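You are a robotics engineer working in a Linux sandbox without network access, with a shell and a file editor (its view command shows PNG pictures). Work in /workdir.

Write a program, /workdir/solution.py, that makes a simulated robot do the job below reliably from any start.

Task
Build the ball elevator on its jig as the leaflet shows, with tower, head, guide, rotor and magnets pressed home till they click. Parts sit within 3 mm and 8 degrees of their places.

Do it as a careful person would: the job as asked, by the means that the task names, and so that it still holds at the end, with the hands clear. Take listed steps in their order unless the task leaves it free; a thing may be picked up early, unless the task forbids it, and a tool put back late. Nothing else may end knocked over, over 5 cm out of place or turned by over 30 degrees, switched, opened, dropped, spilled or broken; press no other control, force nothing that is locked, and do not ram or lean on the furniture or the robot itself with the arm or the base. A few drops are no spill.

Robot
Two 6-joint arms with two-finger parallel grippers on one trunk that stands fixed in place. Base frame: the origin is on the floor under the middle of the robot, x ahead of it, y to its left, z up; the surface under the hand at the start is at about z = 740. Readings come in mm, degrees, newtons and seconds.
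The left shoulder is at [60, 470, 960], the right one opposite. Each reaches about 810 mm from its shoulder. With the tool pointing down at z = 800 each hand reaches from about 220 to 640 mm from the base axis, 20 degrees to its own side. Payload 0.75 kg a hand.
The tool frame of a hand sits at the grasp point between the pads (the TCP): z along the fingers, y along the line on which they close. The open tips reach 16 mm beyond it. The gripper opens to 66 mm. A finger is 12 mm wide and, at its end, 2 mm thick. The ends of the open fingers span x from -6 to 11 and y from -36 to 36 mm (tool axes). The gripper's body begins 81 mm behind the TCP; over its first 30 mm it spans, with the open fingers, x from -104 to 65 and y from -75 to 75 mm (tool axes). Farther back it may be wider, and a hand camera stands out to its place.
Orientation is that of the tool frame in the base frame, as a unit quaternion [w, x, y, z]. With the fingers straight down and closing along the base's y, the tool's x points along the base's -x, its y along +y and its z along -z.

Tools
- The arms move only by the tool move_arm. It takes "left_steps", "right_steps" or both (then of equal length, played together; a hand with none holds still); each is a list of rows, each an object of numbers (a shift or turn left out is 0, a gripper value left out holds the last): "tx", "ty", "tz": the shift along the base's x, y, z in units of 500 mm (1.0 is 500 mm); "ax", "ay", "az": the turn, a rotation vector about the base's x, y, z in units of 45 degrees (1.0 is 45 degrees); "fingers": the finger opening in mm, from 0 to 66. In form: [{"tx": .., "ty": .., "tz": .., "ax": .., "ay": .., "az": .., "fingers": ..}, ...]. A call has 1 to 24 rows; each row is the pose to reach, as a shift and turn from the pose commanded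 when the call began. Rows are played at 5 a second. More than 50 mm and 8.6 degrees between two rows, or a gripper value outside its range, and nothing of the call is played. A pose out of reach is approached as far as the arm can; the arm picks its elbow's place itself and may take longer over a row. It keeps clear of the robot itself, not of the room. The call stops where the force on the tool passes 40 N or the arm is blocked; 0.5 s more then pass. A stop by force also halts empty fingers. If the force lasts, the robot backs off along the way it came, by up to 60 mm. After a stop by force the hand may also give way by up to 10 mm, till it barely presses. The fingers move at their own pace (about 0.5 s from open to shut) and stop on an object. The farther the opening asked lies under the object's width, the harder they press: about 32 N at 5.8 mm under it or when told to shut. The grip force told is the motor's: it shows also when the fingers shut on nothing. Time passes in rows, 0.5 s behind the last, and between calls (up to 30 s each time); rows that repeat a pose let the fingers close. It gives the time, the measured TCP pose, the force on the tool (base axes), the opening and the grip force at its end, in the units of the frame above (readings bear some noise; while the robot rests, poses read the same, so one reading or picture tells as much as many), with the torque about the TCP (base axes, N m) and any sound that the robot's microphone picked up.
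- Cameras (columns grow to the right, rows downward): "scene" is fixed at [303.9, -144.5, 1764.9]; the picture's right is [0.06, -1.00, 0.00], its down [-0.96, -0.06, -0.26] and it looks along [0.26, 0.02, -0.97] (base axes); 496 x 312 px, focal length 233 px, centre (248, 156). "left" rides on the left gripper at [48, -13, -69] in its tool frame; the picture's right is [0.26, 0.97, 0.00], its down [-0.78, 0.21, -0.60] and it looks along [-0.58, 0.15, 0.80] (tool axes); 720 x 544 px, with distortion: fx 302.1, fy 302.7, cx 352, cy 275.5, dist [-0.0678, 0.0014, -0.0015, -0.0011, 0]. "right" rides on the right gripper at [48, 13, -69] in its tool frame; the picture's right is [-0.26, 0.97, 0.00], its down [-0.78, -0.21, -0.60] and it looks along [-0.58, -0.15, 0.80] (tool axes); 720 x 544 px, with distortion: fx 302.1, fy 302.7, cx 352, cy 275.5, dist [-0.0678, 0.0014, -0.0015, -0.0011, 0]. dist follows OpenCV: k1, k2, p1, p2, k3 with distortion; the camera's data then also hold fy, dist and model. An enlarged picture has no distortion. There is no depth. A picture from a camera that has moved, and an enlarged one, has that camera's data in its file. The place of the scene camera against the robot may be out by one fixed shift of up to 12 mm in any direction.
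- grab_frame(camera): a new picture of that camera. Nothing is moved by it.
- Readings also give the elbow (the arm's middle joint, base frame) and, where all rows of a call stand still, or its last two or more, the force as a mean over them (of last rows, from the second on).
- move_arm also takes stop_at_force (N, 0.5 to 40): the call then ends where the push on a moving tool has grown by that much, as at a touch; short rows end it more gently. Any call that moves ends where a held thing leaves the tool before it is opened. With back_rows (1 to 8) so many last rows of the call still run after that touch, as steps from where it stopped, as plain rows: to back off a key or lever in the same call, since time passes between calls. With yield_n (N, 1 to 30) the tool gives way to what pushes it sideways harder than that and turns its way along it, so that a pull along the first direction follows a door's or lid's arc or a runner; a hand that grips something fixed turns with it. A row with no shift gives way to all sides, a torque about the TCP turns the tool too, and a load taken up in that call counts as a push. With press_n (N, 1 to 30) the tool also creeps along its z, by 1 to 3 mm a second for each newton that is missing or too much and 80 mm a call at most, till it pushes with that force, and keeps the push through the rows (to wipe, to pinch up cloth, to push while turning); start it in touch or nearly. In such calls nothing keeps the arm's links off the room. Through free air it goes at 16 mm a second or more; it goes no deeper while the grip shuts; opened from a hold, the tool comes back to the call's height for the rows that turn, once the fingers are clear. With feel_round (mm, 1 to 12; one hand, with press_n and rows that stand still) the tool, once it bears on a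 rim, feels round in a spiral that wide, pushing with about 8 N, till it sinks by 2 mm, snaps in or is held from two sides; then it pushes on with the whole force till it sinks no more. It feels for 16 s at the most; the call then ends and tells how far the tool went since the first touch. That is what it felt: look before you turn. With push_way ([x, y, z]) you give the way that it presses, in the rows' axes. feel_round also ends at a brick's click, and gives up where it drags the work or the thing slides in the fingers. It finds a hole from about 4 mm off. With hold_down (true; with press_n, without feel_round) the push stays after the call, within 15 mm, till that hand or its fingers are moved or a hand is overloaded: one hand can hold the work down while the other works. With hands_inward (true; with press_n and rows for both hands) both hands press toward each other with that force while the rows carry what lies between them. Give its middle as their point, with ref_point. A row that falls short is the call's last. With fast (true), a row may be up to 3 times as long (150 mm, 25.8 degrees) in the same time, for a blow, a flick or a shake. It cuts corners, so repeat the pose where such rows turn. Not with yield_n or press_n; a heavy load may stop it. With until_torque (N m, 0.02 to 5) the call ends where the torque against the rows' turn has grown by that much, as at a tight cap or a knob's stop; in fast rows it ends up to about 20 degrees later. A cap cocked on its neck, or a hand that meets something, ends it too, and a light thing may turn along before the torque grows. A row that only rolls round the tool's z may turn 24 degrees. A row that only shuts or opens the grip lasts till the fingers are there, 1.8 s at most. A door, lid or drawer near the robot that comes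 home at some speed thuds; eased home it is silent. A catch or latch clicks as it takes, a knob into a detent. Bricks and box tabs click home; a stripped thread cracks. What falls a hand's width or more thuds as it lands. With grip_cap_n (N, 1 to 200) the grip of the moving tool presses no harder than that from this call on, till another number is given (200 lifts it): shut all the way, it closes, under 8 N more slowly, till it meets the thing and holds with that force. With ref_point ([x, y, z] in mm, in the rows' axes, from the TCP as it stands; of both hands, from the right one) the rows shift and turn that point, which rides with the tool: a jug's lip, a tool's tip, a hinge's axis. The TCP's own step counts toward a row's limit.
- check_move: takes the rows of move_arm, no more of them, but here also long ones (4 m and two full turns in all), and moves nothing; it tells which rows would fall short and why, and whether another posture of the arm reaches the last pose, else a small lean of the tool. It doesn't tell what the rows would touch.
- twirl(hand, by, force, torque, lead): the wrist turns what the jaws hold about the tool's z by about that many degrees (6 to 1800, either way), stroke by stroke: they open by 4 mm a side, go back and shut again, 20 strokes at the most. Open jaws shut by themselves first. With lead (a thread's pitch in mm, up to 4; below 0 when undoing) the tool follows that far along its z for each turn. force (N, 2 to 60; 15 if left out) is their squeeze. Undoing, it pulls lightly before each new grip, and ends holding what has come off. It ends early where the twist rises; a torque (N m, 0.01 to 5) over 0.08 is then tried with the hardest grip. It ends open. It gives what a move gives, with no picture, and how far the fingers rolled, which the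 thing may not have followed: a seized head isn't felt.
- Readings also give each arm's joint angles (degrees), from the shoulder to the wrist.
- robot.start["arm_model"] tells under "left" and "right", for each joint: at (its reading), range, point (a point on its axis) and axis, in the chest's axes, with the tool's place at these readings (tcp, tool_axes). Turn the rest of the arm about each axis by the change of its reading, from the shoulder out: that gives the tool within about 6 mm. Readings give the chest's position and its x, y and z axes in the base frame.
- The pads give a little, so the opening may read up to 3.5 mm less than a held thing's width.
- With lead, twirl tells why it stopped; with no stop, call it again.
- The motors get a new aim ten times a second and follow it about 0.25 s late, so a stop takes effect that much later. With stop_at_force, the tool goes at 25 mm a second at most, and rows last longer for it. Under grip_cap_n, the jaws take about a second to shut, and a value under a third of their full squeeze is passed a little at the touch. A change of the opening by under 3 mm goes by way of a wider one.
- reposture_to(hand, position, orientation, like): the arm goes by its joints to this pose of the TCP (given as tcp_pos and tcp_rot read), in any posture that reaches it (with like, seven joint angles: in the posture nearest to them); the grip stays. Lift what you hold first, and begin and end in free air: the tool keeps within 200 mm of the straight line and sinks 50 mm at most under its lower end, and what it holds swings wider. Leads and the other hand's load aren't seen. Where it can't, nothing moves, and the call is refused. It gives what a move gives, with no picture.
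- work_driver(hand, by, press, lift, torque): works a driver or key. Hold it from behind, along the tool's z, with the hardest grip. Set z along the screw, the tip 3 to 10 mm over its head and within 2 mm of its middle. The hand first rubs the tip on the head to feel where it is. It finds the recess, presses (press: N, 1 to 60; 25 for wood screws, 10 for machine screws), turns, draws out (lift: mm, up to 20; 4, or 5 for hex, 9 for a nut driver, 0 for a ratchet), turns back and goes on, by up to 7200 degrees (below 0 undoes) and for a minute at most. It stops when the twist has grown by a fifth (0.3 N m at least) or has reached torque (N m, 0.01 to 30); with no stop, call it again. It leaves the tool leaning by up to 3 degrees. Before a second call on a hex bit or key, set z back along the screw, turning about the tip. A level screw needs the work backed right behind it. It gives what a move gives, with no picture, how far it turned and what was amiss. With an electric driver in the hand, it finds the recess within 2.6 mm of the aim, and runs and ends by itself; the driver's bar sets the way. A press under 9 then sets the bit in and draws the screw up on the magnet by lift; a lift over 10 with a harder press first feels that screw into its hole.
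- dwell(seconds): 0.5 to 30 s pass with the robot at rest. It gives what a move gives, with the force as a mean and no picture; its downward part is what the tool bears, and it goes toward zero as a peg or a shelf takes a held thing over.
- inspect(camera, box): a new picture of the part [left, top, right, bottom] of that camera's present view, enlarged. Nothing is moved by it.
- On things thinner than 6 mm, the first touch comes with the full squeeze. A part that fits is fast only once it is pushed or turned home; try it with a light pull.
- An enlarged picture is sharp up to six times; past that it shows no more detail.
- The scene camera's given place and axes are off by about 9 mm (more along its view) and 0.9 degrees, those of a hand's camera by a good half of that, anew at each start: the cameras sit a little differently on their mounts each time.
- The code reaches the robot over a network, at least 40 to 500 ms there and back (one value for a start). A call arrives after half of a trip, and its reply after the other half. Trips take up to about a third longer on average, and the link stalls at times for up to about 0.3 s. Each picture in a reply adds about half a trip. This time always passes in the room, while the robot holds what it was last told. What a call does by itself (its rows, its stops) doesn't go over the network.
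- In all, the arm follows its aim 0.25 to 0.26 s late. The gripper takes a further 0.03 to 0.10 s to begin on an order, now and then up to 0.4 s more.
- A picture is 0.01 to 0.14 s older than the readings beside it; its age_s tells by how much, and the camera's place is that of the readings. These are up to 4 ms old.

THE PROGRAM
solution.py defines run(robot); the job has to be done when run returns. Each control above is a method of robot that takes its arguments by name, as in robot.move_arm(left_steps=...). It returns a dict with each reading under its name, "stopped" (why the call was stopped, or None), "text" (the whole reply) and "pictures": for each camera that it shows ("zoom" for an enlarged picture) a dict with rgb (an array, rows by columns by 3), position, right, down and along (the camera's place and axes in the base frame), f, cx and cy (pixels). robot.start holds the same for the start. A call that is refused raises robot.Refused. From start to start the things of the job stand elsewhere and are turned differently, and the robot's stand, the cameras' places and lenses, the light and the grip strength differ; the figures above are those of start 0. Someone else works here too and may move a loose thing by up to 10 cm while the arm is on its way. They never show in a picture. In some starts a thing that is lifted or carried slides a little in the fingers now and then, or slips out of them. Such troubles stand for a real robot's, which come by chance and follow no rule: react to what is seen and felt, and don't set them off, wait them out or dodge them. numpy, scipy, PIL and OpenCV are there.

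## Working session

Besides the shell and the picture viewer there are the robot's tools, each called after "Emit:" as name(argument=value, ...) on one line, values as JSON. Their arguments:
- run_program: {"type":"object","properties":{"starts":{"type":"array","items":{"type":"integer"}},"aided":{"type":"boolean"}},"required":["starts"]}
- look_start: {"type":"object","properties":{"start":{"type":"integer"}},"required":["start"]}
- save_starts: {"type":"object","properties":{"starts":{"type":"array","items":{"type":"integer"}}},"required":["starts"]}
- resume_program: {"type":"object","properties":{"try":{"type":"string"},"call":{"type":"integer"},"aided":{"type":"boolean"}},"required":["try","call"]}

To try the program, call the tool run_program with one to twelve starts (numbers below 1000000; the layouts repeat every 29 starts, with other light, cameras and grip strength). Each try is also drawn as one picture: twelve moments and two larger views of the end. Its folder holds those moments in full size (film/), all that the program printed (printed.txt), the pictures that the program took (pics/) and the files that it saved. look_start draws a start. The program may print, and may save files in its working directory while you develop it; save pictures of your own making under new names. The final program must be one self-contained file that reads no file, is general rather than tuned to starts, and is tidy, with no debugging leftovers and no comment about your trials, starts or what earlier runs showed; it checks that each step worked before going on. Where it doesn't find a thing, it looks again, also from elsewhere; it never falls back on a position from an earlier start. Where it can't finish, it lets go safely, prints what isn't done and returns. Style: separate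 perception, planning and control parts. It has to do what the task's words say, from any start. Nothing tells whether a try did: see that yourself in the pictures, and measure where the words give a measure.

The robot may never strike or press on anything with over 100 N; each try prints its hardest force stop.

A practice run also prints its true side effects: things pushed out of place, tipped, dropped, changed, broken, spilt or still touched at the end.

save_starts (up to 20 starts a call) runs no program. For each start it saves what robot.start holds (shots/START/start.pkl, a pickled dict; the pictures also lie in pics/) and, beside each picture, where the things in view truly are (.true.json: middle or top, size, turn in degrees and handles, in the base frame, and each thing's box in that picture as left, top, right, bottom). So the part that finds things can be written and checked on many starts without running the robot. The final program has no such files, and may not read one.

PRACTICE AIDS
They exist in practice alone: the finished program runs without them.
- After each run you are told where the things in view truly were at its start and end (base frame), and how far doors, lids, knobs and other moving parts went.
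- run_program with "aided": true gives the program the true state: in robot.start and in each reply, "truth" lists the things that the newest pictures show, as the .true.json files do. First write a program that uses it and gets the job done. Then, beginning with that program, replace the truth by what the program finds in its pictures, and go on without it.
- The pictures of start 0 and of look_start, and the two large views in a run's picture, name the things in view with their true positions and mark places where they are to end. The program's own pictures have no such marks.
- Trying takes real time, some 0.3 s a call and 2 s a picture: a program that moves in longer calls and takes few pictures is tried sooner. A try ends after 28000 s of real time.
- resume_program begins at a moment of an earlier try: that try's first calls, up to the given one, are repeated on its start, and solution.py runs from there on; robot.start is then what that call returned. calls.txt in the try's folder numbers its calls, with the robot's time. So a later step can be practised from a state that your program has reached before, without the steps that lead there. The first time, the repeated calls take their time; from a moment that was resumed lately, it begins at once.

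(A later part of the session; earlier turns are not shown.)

```bash
cd /workdir; cat src/70_bench.py; cat src/35_map.py
```

```text
# ======================================================================================================
# Getting about the bench and looking round it
# ======================================================================================================

PARKED = np.array([8, -18, 102, 0, 88, 0.0])


def cone(direction, spread, rings=2):
    """A direction, and others round it up to so many degrees off."""
    axes = axes_from(direction, (0.61, 0.79, 0.02))
    return np.vstack([direction] + [heading(np.arange(6 * k) * 60 / k, 90 - spread * k / rings) @ axes.T
                                    for k in range(1, rings + 1)])


class Bench:
    """The robot together with what it knows of the things before it."""

    def __init__(self, robot):
        self.rig = Rig(robot)
        self.arms = list(self.rig.arms.values())
        self.limbs = [arm.limb for arm in self.arms]
        self.map = Map(self.limbs)
        self.things, self.jig, self.margin = [], None, 70.0

    @property
    def built(self):
        """The jig and the parts that are on it."""
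        return [thing for thing in self.things if self.jig in thing.chain()]

    @property
    def lying(self):
        return [thing for thing in self.things if all(thing is not arm.held for arm in self.arms)]

    def space(self, arm, without=(), other=True):
        """What this arm has to keep clear of."""
        neighbour = self.rig.other(arm)
        balls = arm_balls(neighbour.limb, neighbour.q, neighbour.balls()) if other else None
        return Space([thing for thing in self.lying if thing not in without], balls)

    def go(self, arm, goal, fingers=None):
        """Takes an arm to a posture by a free way; the other one is parked if it is in the way."""
        stations = find_path(arm.limb, arm.q, goal, arm.balls(), self.space(arm), self.margin)
        neighbour = self.rig.other(arm)
        crowded = Space([], arm_balls(neighbour.limb, neighbour.q, neighbour.balls())).clearance(arm.limb, goal, arm.balls()) \
            < Space([]).clearance(arm.limb, goal, arm.balls(), 8)
        if (stations is None or crowded) and effort(neighbour.q, PARKED) > 0.2 and neighbour.clasped is None:
            self.go(neighbour, PARKED)
            stations = find_path(arm.limb, arm.q, goal, arm.balls(), self.space(arm), self.margin)
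        stations = stations or find_path(arm.limb, arm.q, goal, arm.balls(), self.space(arm), 0.45 * self.margin)
        if stations is None:
            raise Setback("no free way for the %s arm" % arm.hand)
        self.rig.follow(arm, joined(stations, 10), fingers=fingers)

    def view(self, arm, target, radius, direction, distance, spread=20, roll=None):
        """A picture round the target, taken from about this direction and distance."""
        postures, directions = lookouts(arm.limb, target, cone(unit(direction), spread), distance * np.array([0.85, 1, 1.15]))
        away = norm(apply_each(arm.limb.tool(postures), arm.limb.mount[:3, 3]) - target, axis=1)
        costs = effort(postures, arm.q) + angle_between(directions, direction) / 12 + 4 * np.abs(away / distance - 1)
        if roll is not None:
            costs += np.abs(postures[:, 5] - roll) / 15
        spots = target + np.vstack([0 * Z, heading(range(0, 360, 60)) * min(radius or 0, 50) / 2])
        screens = [thing for thing in self.lying if thing.kind in PARTS and (radius or np.inf) < norm(thing.centre - target) < 200]
        costs += 8 * hidden_shares(spots, directions, screens)
        index = first_clear(arm.limb, postures, costs, arm.balls(), self.space(arm, other=False), self.margin)
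        if index is None:
            raise Setback("no place to look from")
        neighbour = self.rig.other(arm)
        sight = np.pad(target + np.outer(np.linspace(0, away[index], 8), directions[index]), ((0, 0), (0, 1)))
        if Space([], arm_balls(neighbour.limb, neighbour.q, neighbour.balls())).gaps(sight, 60, False).min() < 60:
            self.go(neighbour, PARKED)
        self.go(arm, postures[index])
        return self.rig.look(arm, target, radius)

    def towards(self, arm, target, elevation, aside=0.0):
        """A direction from the target that leans towards the arm's shoulder."""
        back = arm.limb.shoulder - target
        return heading(np.arctan2(back[1], back[0]) / RAD + aside, elevation)

    def calibrate(self):
        """Finds each camera's seat from its own fingers, then the joints' offsets from views of the jig."""
        for arm in self.arms:
            shots = []
            for opening, aside in ((16, -15), (WIDE_OPEN, 15)):
                self.rig.grip(arm, opening)
                shots.append((self.view(arm, MIDDLE, None, self.towards(arm, MIDDLE, 60, aside), 380), arm.opening))
            mount, covariance, support = fit_mount(arm.limb, shots)
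            self.map.seat_camera(arm.limb, mount, covariance)
            log("mount", arm.hand, arm.limb.errors[12:], support)
            for view, _ in shots:
                self.sight_jig(view)
            if self.jig is None:
                self.spot_jig(arm, MIDDLE)
            for elevation, aside, distance, roll in ((65, 0, 300, 0), (80, 0, 250, 110), (45, 0, 260, -30),
                                                     (55, 75, 230, -110), (55, -75, 230, 60), (30, 10, 240, 0)):
                with suppress(Setback):
                    direction = self.towards(arm, self.jig.centre, elevation, aside)
                    self.sight_jig(self.view(arm, self.jig.centre, 125, direction, distance, roll=roll))
                self.margin = 45.0
            self.margin = 70.0
            self.go(arm, PARKED)
        self.map.solve()

    def sight_jig(self, view, afresh=False):
        """Notes the jig in the map if the view shows it, and tells whether it does."""
        view.camera.local = view.limb.camera(view.reading)
        view.screens[0].local = inverse(view.limb.mount)
        found = find_jig(view, self.built)
        if found is None:
            keep("nojig", view)
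            return False
        T, traces = found
        if self.jig is None:
            self.jig, afresh = Thing("jig", T), True
            self.things.append(self.jig)
        if afresh:
            self.jig.local = pose(np.r_[T[:2, 3], TABLE], axes_from(Z, T[:3, 1]))
            self.map.add(self.jig)
        if np.greater(gap(self.jig.T, T), (80, 20)).any():
            return False
        self.map.note(view, self.jig, T, traces)
        self.map.solve(keep_open=True)
        return True

    def spot_jig(self, arm, around):
        for step, aside in ((0 * X, 0), (0 * X, 60), (100 * X, -40), (-100 * X, 40), (120 * Y, 0), (-120 * Y, 0)):
            if self.sight_jig(self.view(arm, around + step, 220, self.towards(arm, around + step, 72, aside), 400), True):
                return
        raise Setback("the jig can't be found")

    def locate_jig(self):
        """Finds the jig anew, from high up."""
        self.margin = 70.0
        try:
            self.spot_jig(self.nearest_arm(self.jig.centre), self.jig.centre)
            for arm, aside in itertools.product(self.arms, (45, -45)):
                self.sight_jig(self.view(arm, self.jig.centre, 115, self.towards(arm, self.jig.centre, 55, aside), 280))
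        finally:
            self.margin = 22.0
            self.map.solve()
        log("jig at", self.jig.T[:2, 3], turn_of(self.jig.T)[2])

    def nearest_arm(self, point):
        """The arm that suits a look at this point: a free one, and then the nearer one."""
        return min(self.arms, key=lambda arm: norm(arm.limb.shoulder - point) + 1000 * (arm.held is not None))

    def missing(self):
        kinds = [thing.kind for thing in self.things]
        return [kind for kind in dict.fromkeys(PARTS) if kinds.count(kind) < PARTS.count(kind)]

    def sweep(self, aside=0.0):
        """Views that together cover the table."""
        views = []
        for arm in self.arms:
            for x, y in ((590, 90), (340, 90), (340, 290), (590, 290), (580, 470), (340, 460)):
                target = np.array([x, y * SIDE[arm.hand] - 20, TABLE])
                with suppress(Setback):
                    views.append(self.view(arm, target, 165, self.towards(arm, target, 72, aside), 300))
            self.go(arm, PARKED)
        return views

    def survey(self):
        """Finds the leaflet, the table, the trays and then the parts."""
        back = np.array([760, -40, TABLE + 90])
        self.things.append(find_leaflet([self.view(arm, back, None, self.towards(arm, back, 35, 20 * SIDE[arm.hand]), 520)
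                                         for arm in reversed(self.arms)]))
        views = self.sweep()
        self.things += find_furniture(views)
        self.margin = 45.0
        self.follow_clues(views)
        self.search()
        self.margin = 22.0

    def search(self):
        """Looks all over the table for the missing parts."""
        for aside in (40, -40):
            if self.missing():
                self.follow_clues(self.sweep(aside))

    def search_near(self, point):
        arm, place = self.nearest_arm(point), np.r_[point[:2], TABLE]
        if self.missing():
            self.follow_clues([self.view(arm, place, 165, self.towards(arm, place, 68, aside), 300) for aside in (0, 70, -70)])

    def forget(self, thing):
        self.things = [other for other in self.things if thing not in other.chain()]
        self.map.drop(thing)

    def lose(self, thing):
        """Forgets a part that isn't where it was, and looks for it."""
        self.forget(thing)
        self.search_near(thing.centre)

    def find_again(self, part):
        if not self.pinpoint(part):
            self.lose(part)

    def follow_clues(self, views):
        """Takes a close look at each place where these views show something unknown, till all parts are found."""
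        clues, puzzles = Clues(views, self.lying), []
        while self.missing() and len(puzzles) < 6:
            place, mark = clues.take()
            log("clue", place, mark)
            if mark < 0.22:
                break
            thing = self.identify(place, unusual=len(self.missing()) < 2)
            if thing is None:
                puzzles.append(place)
            else:
                clues.explain(thing)
        for place, aside in itertools.product(puzzles[:3], (50, -50)):
            if self.missing():
                self.identify(place, aside, unusual=True)

    def identify(self, place, aside=0.0, unusual=False):
        """The missing part that lies at this place, if any; it joins the known things."""
        arm = self.nearest_arm(place)
        try:
            wide = self.view(arm, place, 115, self.towards(arm, place, 68, aside), 240)
        except Setback:
            return None
        close, found = self.rig.look(arm, place, 48), []
        keep("wide", wide, place=place), keep("close", close, place=place)
        green = green_middle(wide, place)
        for kind in self.missing():
            shape = SHAPES[kind]
            spot, reach = (green, 0.4 * shape.radius + 5) if shape.colour == "green" else (place, 0.9 * shape.radius + 5)
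            if spot is not None:
                view = wide if shape.radius > 35 else close
                score, thing = guesses(view, kind, spot, self.things, reach, unusual)[0]
                taken = any(other.distance(apply(thing.T, (shape.skin + shape.centre) / 2)).min() < 0
                            for other in self.things if other.kind in PARTS)
                log("   try", kind, score, looks_like(view, thing), taken)
                if score > 0.45 and not taken and (shape.colour == "green" or looks_like(view, thing)):
                    found.append((score - 0.3 * (kind == "magnet"), thing))
        for _, thing in sorted(found, key=first, reverse=True)[:2]:
            self.things.append(thing)
            if self.pinpoint(thing):
                return thing
            self.things.remove(thing)
        return None

    def pinpoint(self, thing):
        """Looks at a loose part from three sides and settles its pose; tells whether it is there."""
        arm, views = self.nearest_arm(thing.centre), []
        for elevation, aside in ((72, 0), (50, 65), (50, -65)):
            direction = self.towards(arm, thing.centre, elevation, aside)
            views.append(self.view(arm, thing.centre, thing.shape.radius + 12, direction, 170 + thing.shape.radius, 30))
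        score, T = best_pose(views, thing, self.things)
        resting, *spreads = at_rest(thing.kind, T, self.things)
        log("pinpoint", thing.kind, score, spreads, resting[:3, 3], "rise", resting[2, 3] - T[2, 3])
        for view in views:
            keep("pin", view, Thing(thing.kind, T))
        if score < SURE[thing.kind]:
            return False
        thing.local = resting
        self.map.add(thing, *spreads)
        for view in views:
            seen = Thing(thing.kind, T)
            traces, _ = fit([(view, seen)], [seen], [Tie(seen, (1, 1))], (1.2, 0.7), self.near(thing), 150)
            self.map.note(view, thing, seen.T, traces)
        self.map.solve()
        return True

    def near(self, thing):
        return [other for other in self.lying
                if other is not thing and other.kind in PARTS and norm(other.centre - thing.centre) < 150]


# ======================================================================================================
# Perception: how the arms truly stand, and where the things are
# ======================================================================================================

class Limb(Chain):
    """An arm with what is known of its errors.

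    These are six joint offsets, six gives under its own weight, six for its camera's seat, and three for the height
    and tilt of its stand against the table.
    """

    USUAL = np.r_[np.zeros(7), 0.01, 0.01, 0.18, 0.11, np.zeros(10)]
    SPREAD = np.r_[1.5, 1.5, 1.5, 3, 3, 3, 0.001, 0.015, 0.025, 0.05, 0.06, 0.001, 4, 4, 7, 0.4, 0.4, 0.4, 2, 0.35, 0.35]
    MOUNT, STAND = slice(12, 18), slice(18, 21)

    def __init__(self, hand, shoulder, told_mount):
        super().__init__(hand, shoulder)
        self.hand, self.told_shoulder, self.told_mount = hand, self.shoulder, told_mount
        self.assume(self.USUAL)

    def assume(self, errors):
        rise, *tilt = errors[self.STAND]
        stand = shift(z=rise) @ turn_about(MIDDLE, tilt + [0])
        self.errors, self.mount = errors, nudged(self.told_mount, errors[self.MOUNT])
        self.shoulder, self.stand = apply(stand, self.told_shoulder), stand[:3, :3]

    def true(self, reading):
        return reading + self.errors[:6] + self.errors[6:12] * self.loads(reading)

    def reading(self, q):
        return q - self.errors[:6] - self.errors[6:12] * self.loads(q - self.errors[:6])

    def camera(self, reading):
        return self.tool(self.true(reading)) @ self.mount

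    def camera_rates(self, reading):
        """The camera's step, in its own axes, for one unit of each error."""
        joints = carry_over(self.mount) @ self.rates(self.true(reading))
        stand = carry_over(pose(-MIDDLE) @ self.camera(reading))[:, 2:5]
        return np.hstack([joints, joints * self.loads(reading), np.eye(6), stand])

    def room(self, q):
        """How far (degrees) each posture stays from the nearest joint limit."""
        reading = q - self.errors[:6]
        return np.minimum(reading - JOINT_LOW, JOINT_HIGH - reading).min(-1)


class Thing(Body):
    """A part of the kit, or something that stands near it."""

    def __init__(self, kind, T, on=None):
        super().__init__(T, SHAPES[kind], on)
        self.kind, self.seat = kind, None


def level_tie(body, across, height, tilt, yaw):
    """A tie to the body's present pose whose spreads are given in level axes about its centre."""
    return Tie(body, (across, across, height, tilt, tilt, yaw), axes=pose(body.shape.centre, body.T[:3, :3].T))


class Map:
    """Estimates the arms' errors and the things' poses together, from sightings by the hand cameras."""

    CAMERA_NOISE = np.diag(np.repeat([0.3, 0.1], 3) ** 2)

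    def __init__(self, limbs):
        self.limbs, self.things, self.sightings = list(limbs), [], []
        shared = 0.9 * (np.arange(len(Limb.SPREAD)) >= Limb.STAND.start) * Limb.SPREAD ** 2
        self.covariance = np.diag(np.tile(Limb.SPREAD, 2) ** 2) + np.kron(1 - np.eye(2), np.diag(shared))
        self.expected = {limb: limb.errors.copy() for limb in self.limbs}

    def span(self, item):
        size = len(Limb.SPREAD)
        if item in self.limbs:
            return np.arange(size) + size * self.limbs.index(item)
        return np.arange(6) + 2 * size + 6 * self.things.index(item)

    def seat_camera(self, limb, mount, covariance):
        errors, span = limb.errors.copy(), self.span(limb)[Limb.MOUNT]
        errors[Limb.MOUNT] = self.expected[limb][Limb.MOUNT] = difference(limb.told_mount, mount)
        limb.assume(errors)
        self.covariance[np.ix_(span, span)] = covariance + np.diag(np.array([0.2, 0.2, 0.4, 0.06, 0.06, 0.1]) ** 2)

    def add(self, thing, height=0.2, tilt=0.15):
        """Takes in a thing anew; only its height and tilt are known beforehand, to within these spreads."""
        self.drop(thing)
        self.things.append(thing)
        weights = level_tie(thing, 100, height, tilt, 30).weights
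        self.expected[thing], self.covariance = thing.T, np.pad(self.covariance, (0, 6))
        self.covariance[-6:, -6:] = inverse(weights.T @ weights)

    def drop(self, thing):
        if thing in self.things:
            span = self.span(thing)
            self.covariance = np.delete(np.delete(self.covariance, span, 0), span, 1)
            self.things.remove(thing)
            self.sightings = [s for s in self.sightings if s[2] is not thing]

    def note(self, view, thing, T, traces):
        """Notes that the view showed the thing at pose T, by these traces."""
        relative, at = inverse(view.camera.T) @ T, Body(T)
        information = 1e-4 * np.eye(6)
        for trace in traces:
            if len(trace) >= 8:
                J = trace.rates(at)
                information += J.T * trace.weights(0.6, 0.5)[1] @ J
        carried = carry_over(relative)
        depth = np.r_[0.004 * (thing.shape.centre - inverse(relative)[:3, 3]), 0, 0, 0]
        noise = carried @ self.CAMERA_NOISE @ carried.T + np.outer(depth, depth)
        noise += np.diag(np.repeat([0.1, 10 / thing.shape.radius], 3) ** 2)
        self.sightings.append((view.limb, view.reading, thing, relative, inverse(inverse(information) + noise)))

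    def solve(self, keep_open=False):
        """Brings everything into line with the sightings; unless they are kept open, they are then folded in."""
        prior = inverse(self.covariance)
        for leniency in (1e4, 300, 40, 40):
            H = prior.copy()
            pull = prior @ np.concatenate([self.expected[limb] - limb.errors for limb in self.limbs]
                                          + [difference(thing.T, self.expected[thing]) for thing in self.things])
            for limb, reading, thing, relative, information in self.sightings:
                miss = difference(thing.T, limb.camera(reading) @ relative)
                J = np.hstack([-carry_over(relative) @ limb.camera_rates(reading), np.eye(6)])
                weighted = J.T @ information / (1 + miss @ information @ miss / leniency)
                span = np.r_[self.span(limb), self.span(thing)]
                H[np.ix_(span, span)] += weighted @ J
                pull[span] += weighted @ miss
            step = np.linalg.solve(H, pull)
            for limb in self.limbs:
                limb.assume(limb.errors + step[self.span(limb)])
            for thing in self.things:
                thing.local = nudged(thing.local, step[self.span(thing)])
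        if not keep_open:
            self.covariance, self.sightings = inverse(H), []
            self.expected = {limb: limb.errors for limb in self.limbs} | {thing: thing.T for thing in self.things}
```

```bash
cd /workdir; cat src/55_grasps.py; grep -n "def fit_elevator" -A32 src/40_finding.py; grep -n "def in_sight" -A8 src/40_finding.py
```

```text
# ======================================================================================================
# Planning: how to hold the parts
# ======================================================================================================

# Where the pads meet a part: the point between them, the line along which they close, the width, and a cost.
PINCHES = {
    "jig": [((0, 42.2 * side, 14), Y, 25.5, 0) for side in (1, -1)] + [((60.3 * side, 0, 14), X, 29.5, 2) for side in (1, -1)],
    "foot": [((5, 0, 10), Y, 58, 0), ((38.4, 0, 10.5), X, 13.2, 2), ((4, 20, 7), Z, 14, 5), ((4, -20, 7), Z, 14, 5)],
    "tower": [((0, 0, 36), Y, 42, 0), ((0, 0, 50), Y, 42, 0.3), ((0, 15, 36), X, 29, 1.5), ((0, -15, 36), X, 29, 1.5)],
    "cover": [((4.7, 0, 28.7), Y, 25.9, 0), ((4.7, 0, 28.7), X, 9.4, 0), ((2, 0, 17), Z, 34, 5)],
    "motor": [((5, 0, 4), Y, 16, 0), ((4, 0, 1), Y, 16, 0.2), ((21, 0, 0), Y, 20, 3), ((19, 0, 0), Z, 16, 3),
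              ((11.5, 0, 0), X, 43.6, 6)],
    "head": [((-3, 4, 51.5), Y, 40.15, 0), ((-3.2, 8, 50.5), X, 36.5, 0.8), ((0, 0, 6), Y, 42, 3)],
    "guide": [((-1, -0.8, 7), Y, 13.3, 0), ((-20, -5.5, 6.6), Z, 13.2, 2), ((-24.2, -13.3, 6.6), Z, 13.2, 2.5),
              ((-24.6, -14.5, 6.6), heading(-24), 8.4, 4), ((-10.6, -10.5, 6.6), heading(38), 52.5, 7)],
    "rotor": [((0, 0, 17), heading(angle), 15.7, 0) for angle in (0, 30)] + [((24, 0, 4.8), Y, 9.7, 4)],
    "magnet": [((0, 0, 13.4), Y, 10, 0), ((0, 0, 7.5), Z, 15, 4)],
}
POKES = {"guide": (-1, -0.5, 13.2), "magnet": (0, 0, 15)}   # where the tips of the shut fingers press a small part home
POKE_GAP = 2.5
ONLY_TO_CARRY = 3   # a pinch that costs so much isn't used to put the part in
STAND_OFF = 45.0
Grasps = namedtuple("Grasps", "tools widths costs")   # the tool poses are in the part's frame


@lru_cache(maxsize=None)
def same_ways(kind):
    """The turns of a part that make no difference to the elevator."""
    if kind == "magnet":
        return np.array([twin @ turn(Z * angle) for twin in twins(kind) for angle in range(0, 360, 15)])
    return np.array(twins(kind)[:1 if kind == "motor" else None])


@lru_cache(maxsize=None)
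def grasps(kind, poking=False):
    """The ways to hold a part, or to stand ready to poke it."""
    found, pinches, pads = [], PINCHES[kind], [PAD]
    if poking:
        pinches, pads = [(POKES[kind] + POKE_GAP * Z, line, 0, 0) for line in (Y, X)], FINGER_END[[0, 7]] * (1, 0, 1)
    for (point, line, width, cost), pad in itertools.product(pinches, pads):
        balls = hand_balls(None, width + 1.5)
        balls = np.vstack([balls - (0, 0, back, 0) for back in (0, 8, 16, 30)])
        for angle, side in itertools.product(range(0, 360, 10), (1, -1)[:1 if kind == "magnet" else 2]):
            tool = pose(point, axes_from(X if line[2] else -Z, side * line)) @ turn(Y * angle) @ pose(-pad)
            if (SHAPES[kind].distance(apply(tool, balls[:, :3])) > balls[:, 3] + 0.9 * POKE_GAP * poking).all():
                found.append((tool, width, cost))
    return Grasps(*(np.array(column) for column in zip(*found)))


def reach_costs(limb, tools, out):
    """What it costs the joints to come to each tool pose along its z, and to leave it this way; and the postures."""
    stations = np.stack([tools, tools @ shift(z=-12), tools @ shift(z=-STAND_OFF), pose(out * 12) @ tools,
                         pose(out * 35) @ tools], -3)
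    postures = limb.posture(stations)
    room = limb.room(postures).min(-1)
    smooth = np.ptp(postures, axis=-2).max(-1) < 40
    return np.where(smooth & (room > 0), 6 / (np.abs(room) + 4), np.inf), postures


def hold_costs(limb, kind, holds, T, out, space=None, least=0.2):
    """For each grasp of a part at pose T its cost, and the turn of the part that suits it best.

    The hand keeps the least clearance from the space; without one, only from the level on which the part lies.
    """
    tools, widths = T @ same_ways(kind)[:, None] @ holds.tools, holds.widths
    costs = np.full(tools.shape[:2], np.inf)
    for width in np.unique(widths):
        balls = hand_balls(limb, min(width + 6, WIDE_OPEN))
        level = TABLE if space else apply(T, SHAPES[kind].corners)[:, 2].min()
        height = (tools[..., 2, :3] @ balls[:, :3].T - 1.3 * balls[:, 3]).min(-1) + tools[..., 2, 3] - level
        chosen = (height > 1) & (widths == width)
        reach, postures = reach_costs(limb, tools[chosen], out)
        clearance, good = np.minimum(height[chosen], 8), np.isfinite(reach)
        if space and good.any():
            clearance[good] = space.clearance(limb, postures[good].reshape(-1, 6), balls, 8).reshape(good.sum(), -1).min(1)
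        costs[chosen] = reach + np.where(clearance > least, 3 / (np.abs(clearance - least) + 0.9), np.inf)
    costs += 0.5 * (1 + tools[..., 2, 2]) + 0.5 * (1 + tools[..., :3, 2] @ out)
    return costs.min(0), same_ways(kind)[costs.argmin(0)]


def widest_opening(limb, tool, width, space):
    """The opening with which to come to a grasp, or leave it."""
    postures = limb.posture(np.array([tool @ shift(z=-back) for back in (0, 6, 14, 30)]))
    openings = np.minimum(width + np.array([18, 13, 9, 6]), WIDE_OPEN)
    clearances = np.array([space.clearance(limb, postures, hand_balls(limb, opening), 3).min() for opening in openings])
    return openings[np.argmax(clearances > clearances.max() - 0.3)]


@lru_cache(maxsize=None)
def steady_rests(kind):
    """The ways of lying in which a part can be set down, each with a cost."""
    if kind == "magnet":
        return list(zip(rests(kind), (0, 5)))
    found = []
    for rest in rests(kind)[:1 if kind == "motor" else None]:
        corners, middle = apply(rest, SHAPES[kind].corners), apply(rest, SHAPES[kind].middle)
        sides = ConvexHull(corners[corners[:, 2] < 0.3, :2]).equations
        tipping = np.arctan2(-(sides[:, :2] @ middle[:2] + sides[:, 2]).max(), middle[2]) / RAD
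        if tipping > 7:
            found.append((rest, 20 / tipping))
    return sorted(found, key=lambda item: item[1] - item[0][2, 2])[:6]


def free_spots(things, radius, wishes):
    """For each wished place the nearest one where a part of this size has room on the table or a tray."""
    table = next(thing for thing in things if thing.kind == "table")
    spots = np.array([(x, y, 0.0) for x in range(240, 600, 15) for y in range(-420, 421, 15)])
    spots = spots[apply(inverse(table.T), spots)[:, 0] > radius - 375]
    spots[:, 2] = [level_at(spot, things) for spot in spots]
    room = np.full(len(spots), 60.0)
    for thing in things:
        for T, half in BULK[thing.kind]["tray" in thing.kind:]:
            room = np.minimum(room, box_distance(spots + 5 * Z, thing.T @ T, half) - radius - 15 * (thing.kind in PINCHES))
    penalty = np.where(room > 4, 1500 / (np.abs(room) + 5), np.inf)
    return np.unique([spots[np.argmin(norm(spots[:, :2] - wish, axis=1) + penalty)] for wish in wishes], axis=0)


class Route:
    """The cheapest way for a part to its seat: in one hold, or set down and taken anew once or twice.

    Without a seat, the part is only put aside.
    """

    DETOUR = 6.0
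    SWAY = 2.5   # how far aside a hand may stray at the seat
    WISHES = [(280, 0), (430, 0), (370, 220), (370, -220)]

    def __init__(self, limbs, part, things, host=None, seat=None, fees=(0, 0), reserved=()):
        """The fees are for putting the part in with each limb; it isn't set down where the reserved things are to go."""
        self.limbs, self.part, self.kind, self.holds = limbs, part, part.kind, grasps(part.kind)
        others = [thing for thing in things if thing is not part]
        self.space, self.things, self.stops = Space(others), others + list(reserved), None
        self.host, self.seat, self.at_seat, self.seat_fees = host, None, np.zeros((2, len(self.holds.costs))), fees
        if host is not None:
            self.seat = host.T @ seat
            swayed = [Thing(host.kind, pose(self.seat[:3, :3] @ sway) @ host.T) for sway in self.SWAY * heading(range(0, 360, 90))]
            self.seat_space = Space(others + swayed)
            self.at_seat = np.array([self.seat_costs(limb, self.holds)[0] + fee for limb, fee in zip(limbs, fees)])
            self.at_seat += np.where(self.holds.costs < ONLY_TO_CARRY, self.holds.costs / 2, np.inf)

    def seat_costs(self, limb, holds, least=0.2):
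        return hold_costs(limb, self.kind, holds, self.seat, self.seat[:3, 2], self.seat_space, least)

    def lying_costs(self, T, space):
        return np.array([hold_costs(limb, self.kind, self.holds, T, Z, space)[0] for limb in self.limbs]) + self.holds.costs / 2

    def lay_out_stops(self):
        shape = SHAPES[self.kind]
        period = {"rotor": 120, "magnet": 180}.get(self.kind, 360)
        self.stops, self.fees = zip(*[(pose(spot) @ turn(Z * yaw) @ rest, self.DETOUR + fee)
                                      for spot in free_spots(self.things, 0.85 * shape.radius, self.WISHES)
                                      for rest, fee in steady_rests(self.kind)
                                      for yaw in range(0, 30 if self.kind == "magnet" and not fee else period, 30)])
        self.at_stops, self.checked = np.array([self.lying_costs(T, None) for T in self.stops]), set()

    def best_stop(self, arrival):
        """The cost and index of the best stop, by a function that gives the cost of getting the part to each."""
        if self.stops is None:
            self.lay_out_stops()
        while True:
            onward = (self.at_stops + self.at_seat).min((1, 2)) + self.fees
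            by_another = (self.at_stops + onward[:, None, None]).min(0)
            totals = arrival() + np.minimum(onward, (self.at_stops + by_another).min((1, 2)) + self.fees)
            best = totals.argmin()
            if best in self.checked:
                return totals[best], best
            self.at_stops[best] = self.lying_costs(self.stops[best], self.space)
            self.checked.add(best)

    def first_hold(self, T, shunned):
        """Which limb takes the part at pose T, by which grasp, and with which turn of the part; or None."""
        taking = self.lying_costs(T, self.space) + shunned
        totals = taking + (np.inf if self.seat is None else self.at_seat)
        if totals.min() > taking.min() + self.at_seat.min() + self.DETOUR + 1:
            cost, stop = self.best_stop(lambda: (self.at_stops + taking).min((1, 2)))
            if cost < totals.min():
                totals = self.at_stops[stop] + taking
        if np.isinf(totals.min()):
            return None
        side, index = np.unravel_index(totals.argmin(), totals.shape)
        log("   route", self.kind, totals.min(), taking[side, index], self.at_seat[side, index], "best", taking.min(1), self.at_seat.min(1))
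        return side, index, hold_costs(self.limbs[side], self.kind, self.holds, T, Z, self.space)[1][index]

    def goal(self, limb, in_hand, width, may_fit):
        """The pose to which to bring the part as it is held, and whether that is its seat."""
        hold = Grasps(inverse(in_hand)[None], np.array([width]), np.zeros(1))
        if may_fit and self.seat is not None:
            (direct,), (twist,) = self.seat_costs(limb, hold, -0.6)
            if direct + self.seat_fees[self.limbs.index(limb)] < self.at_seat.min() + self.DETOUR + 2:
                return self.seat @ twist, True
        if self.stops is None:
            self.lay_out_stops()
        arrivals = [hold_costs(limb, self.kind, hold, T, Z, self.space) for T in self.stops]
        cost, stop = self.best_stop(lambda: np.concatenate([costs for costs, _ in arrivals]))
        if np.isinf(cost):
            raise Setback("nowhere to take the %s as it is held" % self.kind)
        return self.stops[stop] @ arrivals[stop][1][0], False


def approach(kind, height):
    """A part's pose against its seat as it comes in; motor and head come from the front a little, to miss the cover."""
    ahead = np.interp(height - JOINS[kind].depth, (-1.3, 2.5, 6, 27), (0, 0.95, 4.5, 7)) * (kind in ("motor", "head"))
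    return shift(-ahead, 0, height)


class Hole:
    """Where a join's hole is likely to be, against where it is seen."""

    SPOTS = np.array(list(itertools.product(np.linspace(-2.2, 2.2, 23), repeat=2)))

    def __init__(self, join):
        self.leeway, self.force = np.array(join.leeway), join.force
        self.belief, self.tried = (1 + np.sum(self.SPOTS ** 2, axis=1) / 0.8) ** -2, None

    def chances(self, spot):
        return np.exp(-np.sum(((self.SPOTS - spot) / self.leeway) ** 4, axis=1))

    def likeliest(self):
        return max(self.SPOTS, key=lambda spot: self.belief @ self.chances(spot))

    def missed(self):
        if self.tried is not None:
            self.belief, self.tried = self.belief * (1 - 0.7 * self.chances(self.tried)), None


def rake_stroke(limbs, part, things, length=55):
    """A stroke with the fingertips that draws a part to a handier place: the limb, the opening and the tool poses."""
    space, own = Space([thing for thing in things if thing is not part]), Space([part])
    skin, middle = apply(part.T, part.shape.skin), apply(part.T, part.shape.middle)
    options = []
    for side, azimuth, lean, roll in itertools.product((0, 1), range(0, 360, 30), (0, 25, 40, 52), (1, -1)):
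        limb, way = limbs[side], heading(azimuth)
        opening = 0.35 * np.ptp(skin @ np.cross(Z, way))
        balls = hand_balls(limb, opening)
        tool = pose(np.r_[middle[:2], skin[:, 2].min() + 4 + lean / 15], axes_from(heading(azimuth + 180, lean - 90), roll * np.cross(Z, way)))
        starts = np.array([pose(-way * back) @ tool @ pose(-PAD) for back in range(110, 0, -3)])
        start = starts[max(0, np.argmax(own.gaps(placed(balls, starts), 2).min(1) < 1) - 3)]
        tools = np.array([pose(way * along + Z * up) @ start for along, up in
                          ((-8, 45), (0, 0), (length / 2, 0), (length + 8, 0), (length - 4, 6), (length - 12, 45))])
        postures = limb.posture(tools)
        if limb.room(postures).min() > 0 and space.clearance(limb, postures, balls, 2).min() > 1:
            rooms = [space.gaps(np.pad(skin + way * along + Z, ((0, 0), (0, 1))), 25, False).min() for along in range(11, length + 1, 11)]
            reach = min(norm((middle + way * length - each.shoulder)[:2]) for each in limbs)
            options.append((abs(reach - 450) / 25 - rooms[-1] / 10 + 5 * np.sum(np.less(rooms, 0)) + lean / 60, side, opening, tools))
    if not options:
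        raise Setback("the %s can't be reached" % part.kind)
    return min(options, key=first)[1:]
398:def fit_elevator(views, built, caught):
399-    """Fits the parts on the jig to these views; gives how well each is borne out, for those that can be seen.
400-
401-    A magnet among the caught parts is known to sit exactly in its seat.
402-    """
403-    fast = [part for part in caught if part.kind == "magnet"]
404-    for part in fast:
405-        part.local = part.seat
406-    free = [part for part in built[1:] if part not in fast]
407-    cameras, pairs = [view.camera for view in views], list(itertools.product(views, in_sight(built)))
408-    ties = [camera_tie(view, built[0].centre) for view in views]
409-    fit([(view, built[0]) for view in views] + pairs, cameras, ties, (4, 3, 2), built, 120)
410-    for _ in range(3):
411-        before = [part.T for part in built]
412-        traces, _ = fit(pairs, cameras + free, ties + seat_ties(free, (2, 2, 6, 2, 2, 2)), (3, 2, 1.2, 0.7, 0.5), built, 120)
413-        if all(gap(T, part.T)[0] < 1.5 for T, part in zip(before, built)):
414-            break
415-    plain = sorted((trace for trace in traces if len(trace) > max(8, 0.2 * trace.whole)), key=Trace.support)
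416-    return {trace.body: trace.support() for trace in plain}
417-
418-
419-def find_in_seat(views, kind, host, seat, built):
420-    """The part that these views show in a seat, or partly in it; or None."""
421-    trials = []
422-    for height in (0, 3, 6):
423-        part = Thing(kind, seat @ shift(z=height), host)
424-        fit([(view, part) for view in views], [part], [Tie(part, (0.4, 0.4, 3, 2, 2, 2))], (2, 1.2, 0.7), built, 120)
425-        trials.append((np.mean(sorted(quality(view, part, built) for view in views)[-2:]), part))
426-    score, part = max(trials, key=first)
427-    log("   in seat?", kind, score)
428-    part.seat = seat
429-    return part if score > 0.68 else None
430-
384:def in_sight(built):
385-    """The parts of the elevator that show enough of themselves to be measured: the head shuts the motor in."""
386-    return [part for part in built if part.kind != "motor" or all(other.kind != "head" for other in built)]
387-
388-
389-def seat_ties(parts, slack=1.0):
390-    return [Tie(part, np.multiply(JOINS[part.kind].play, slack), part.on, part.seat) for part in parts]
391-
392-
```

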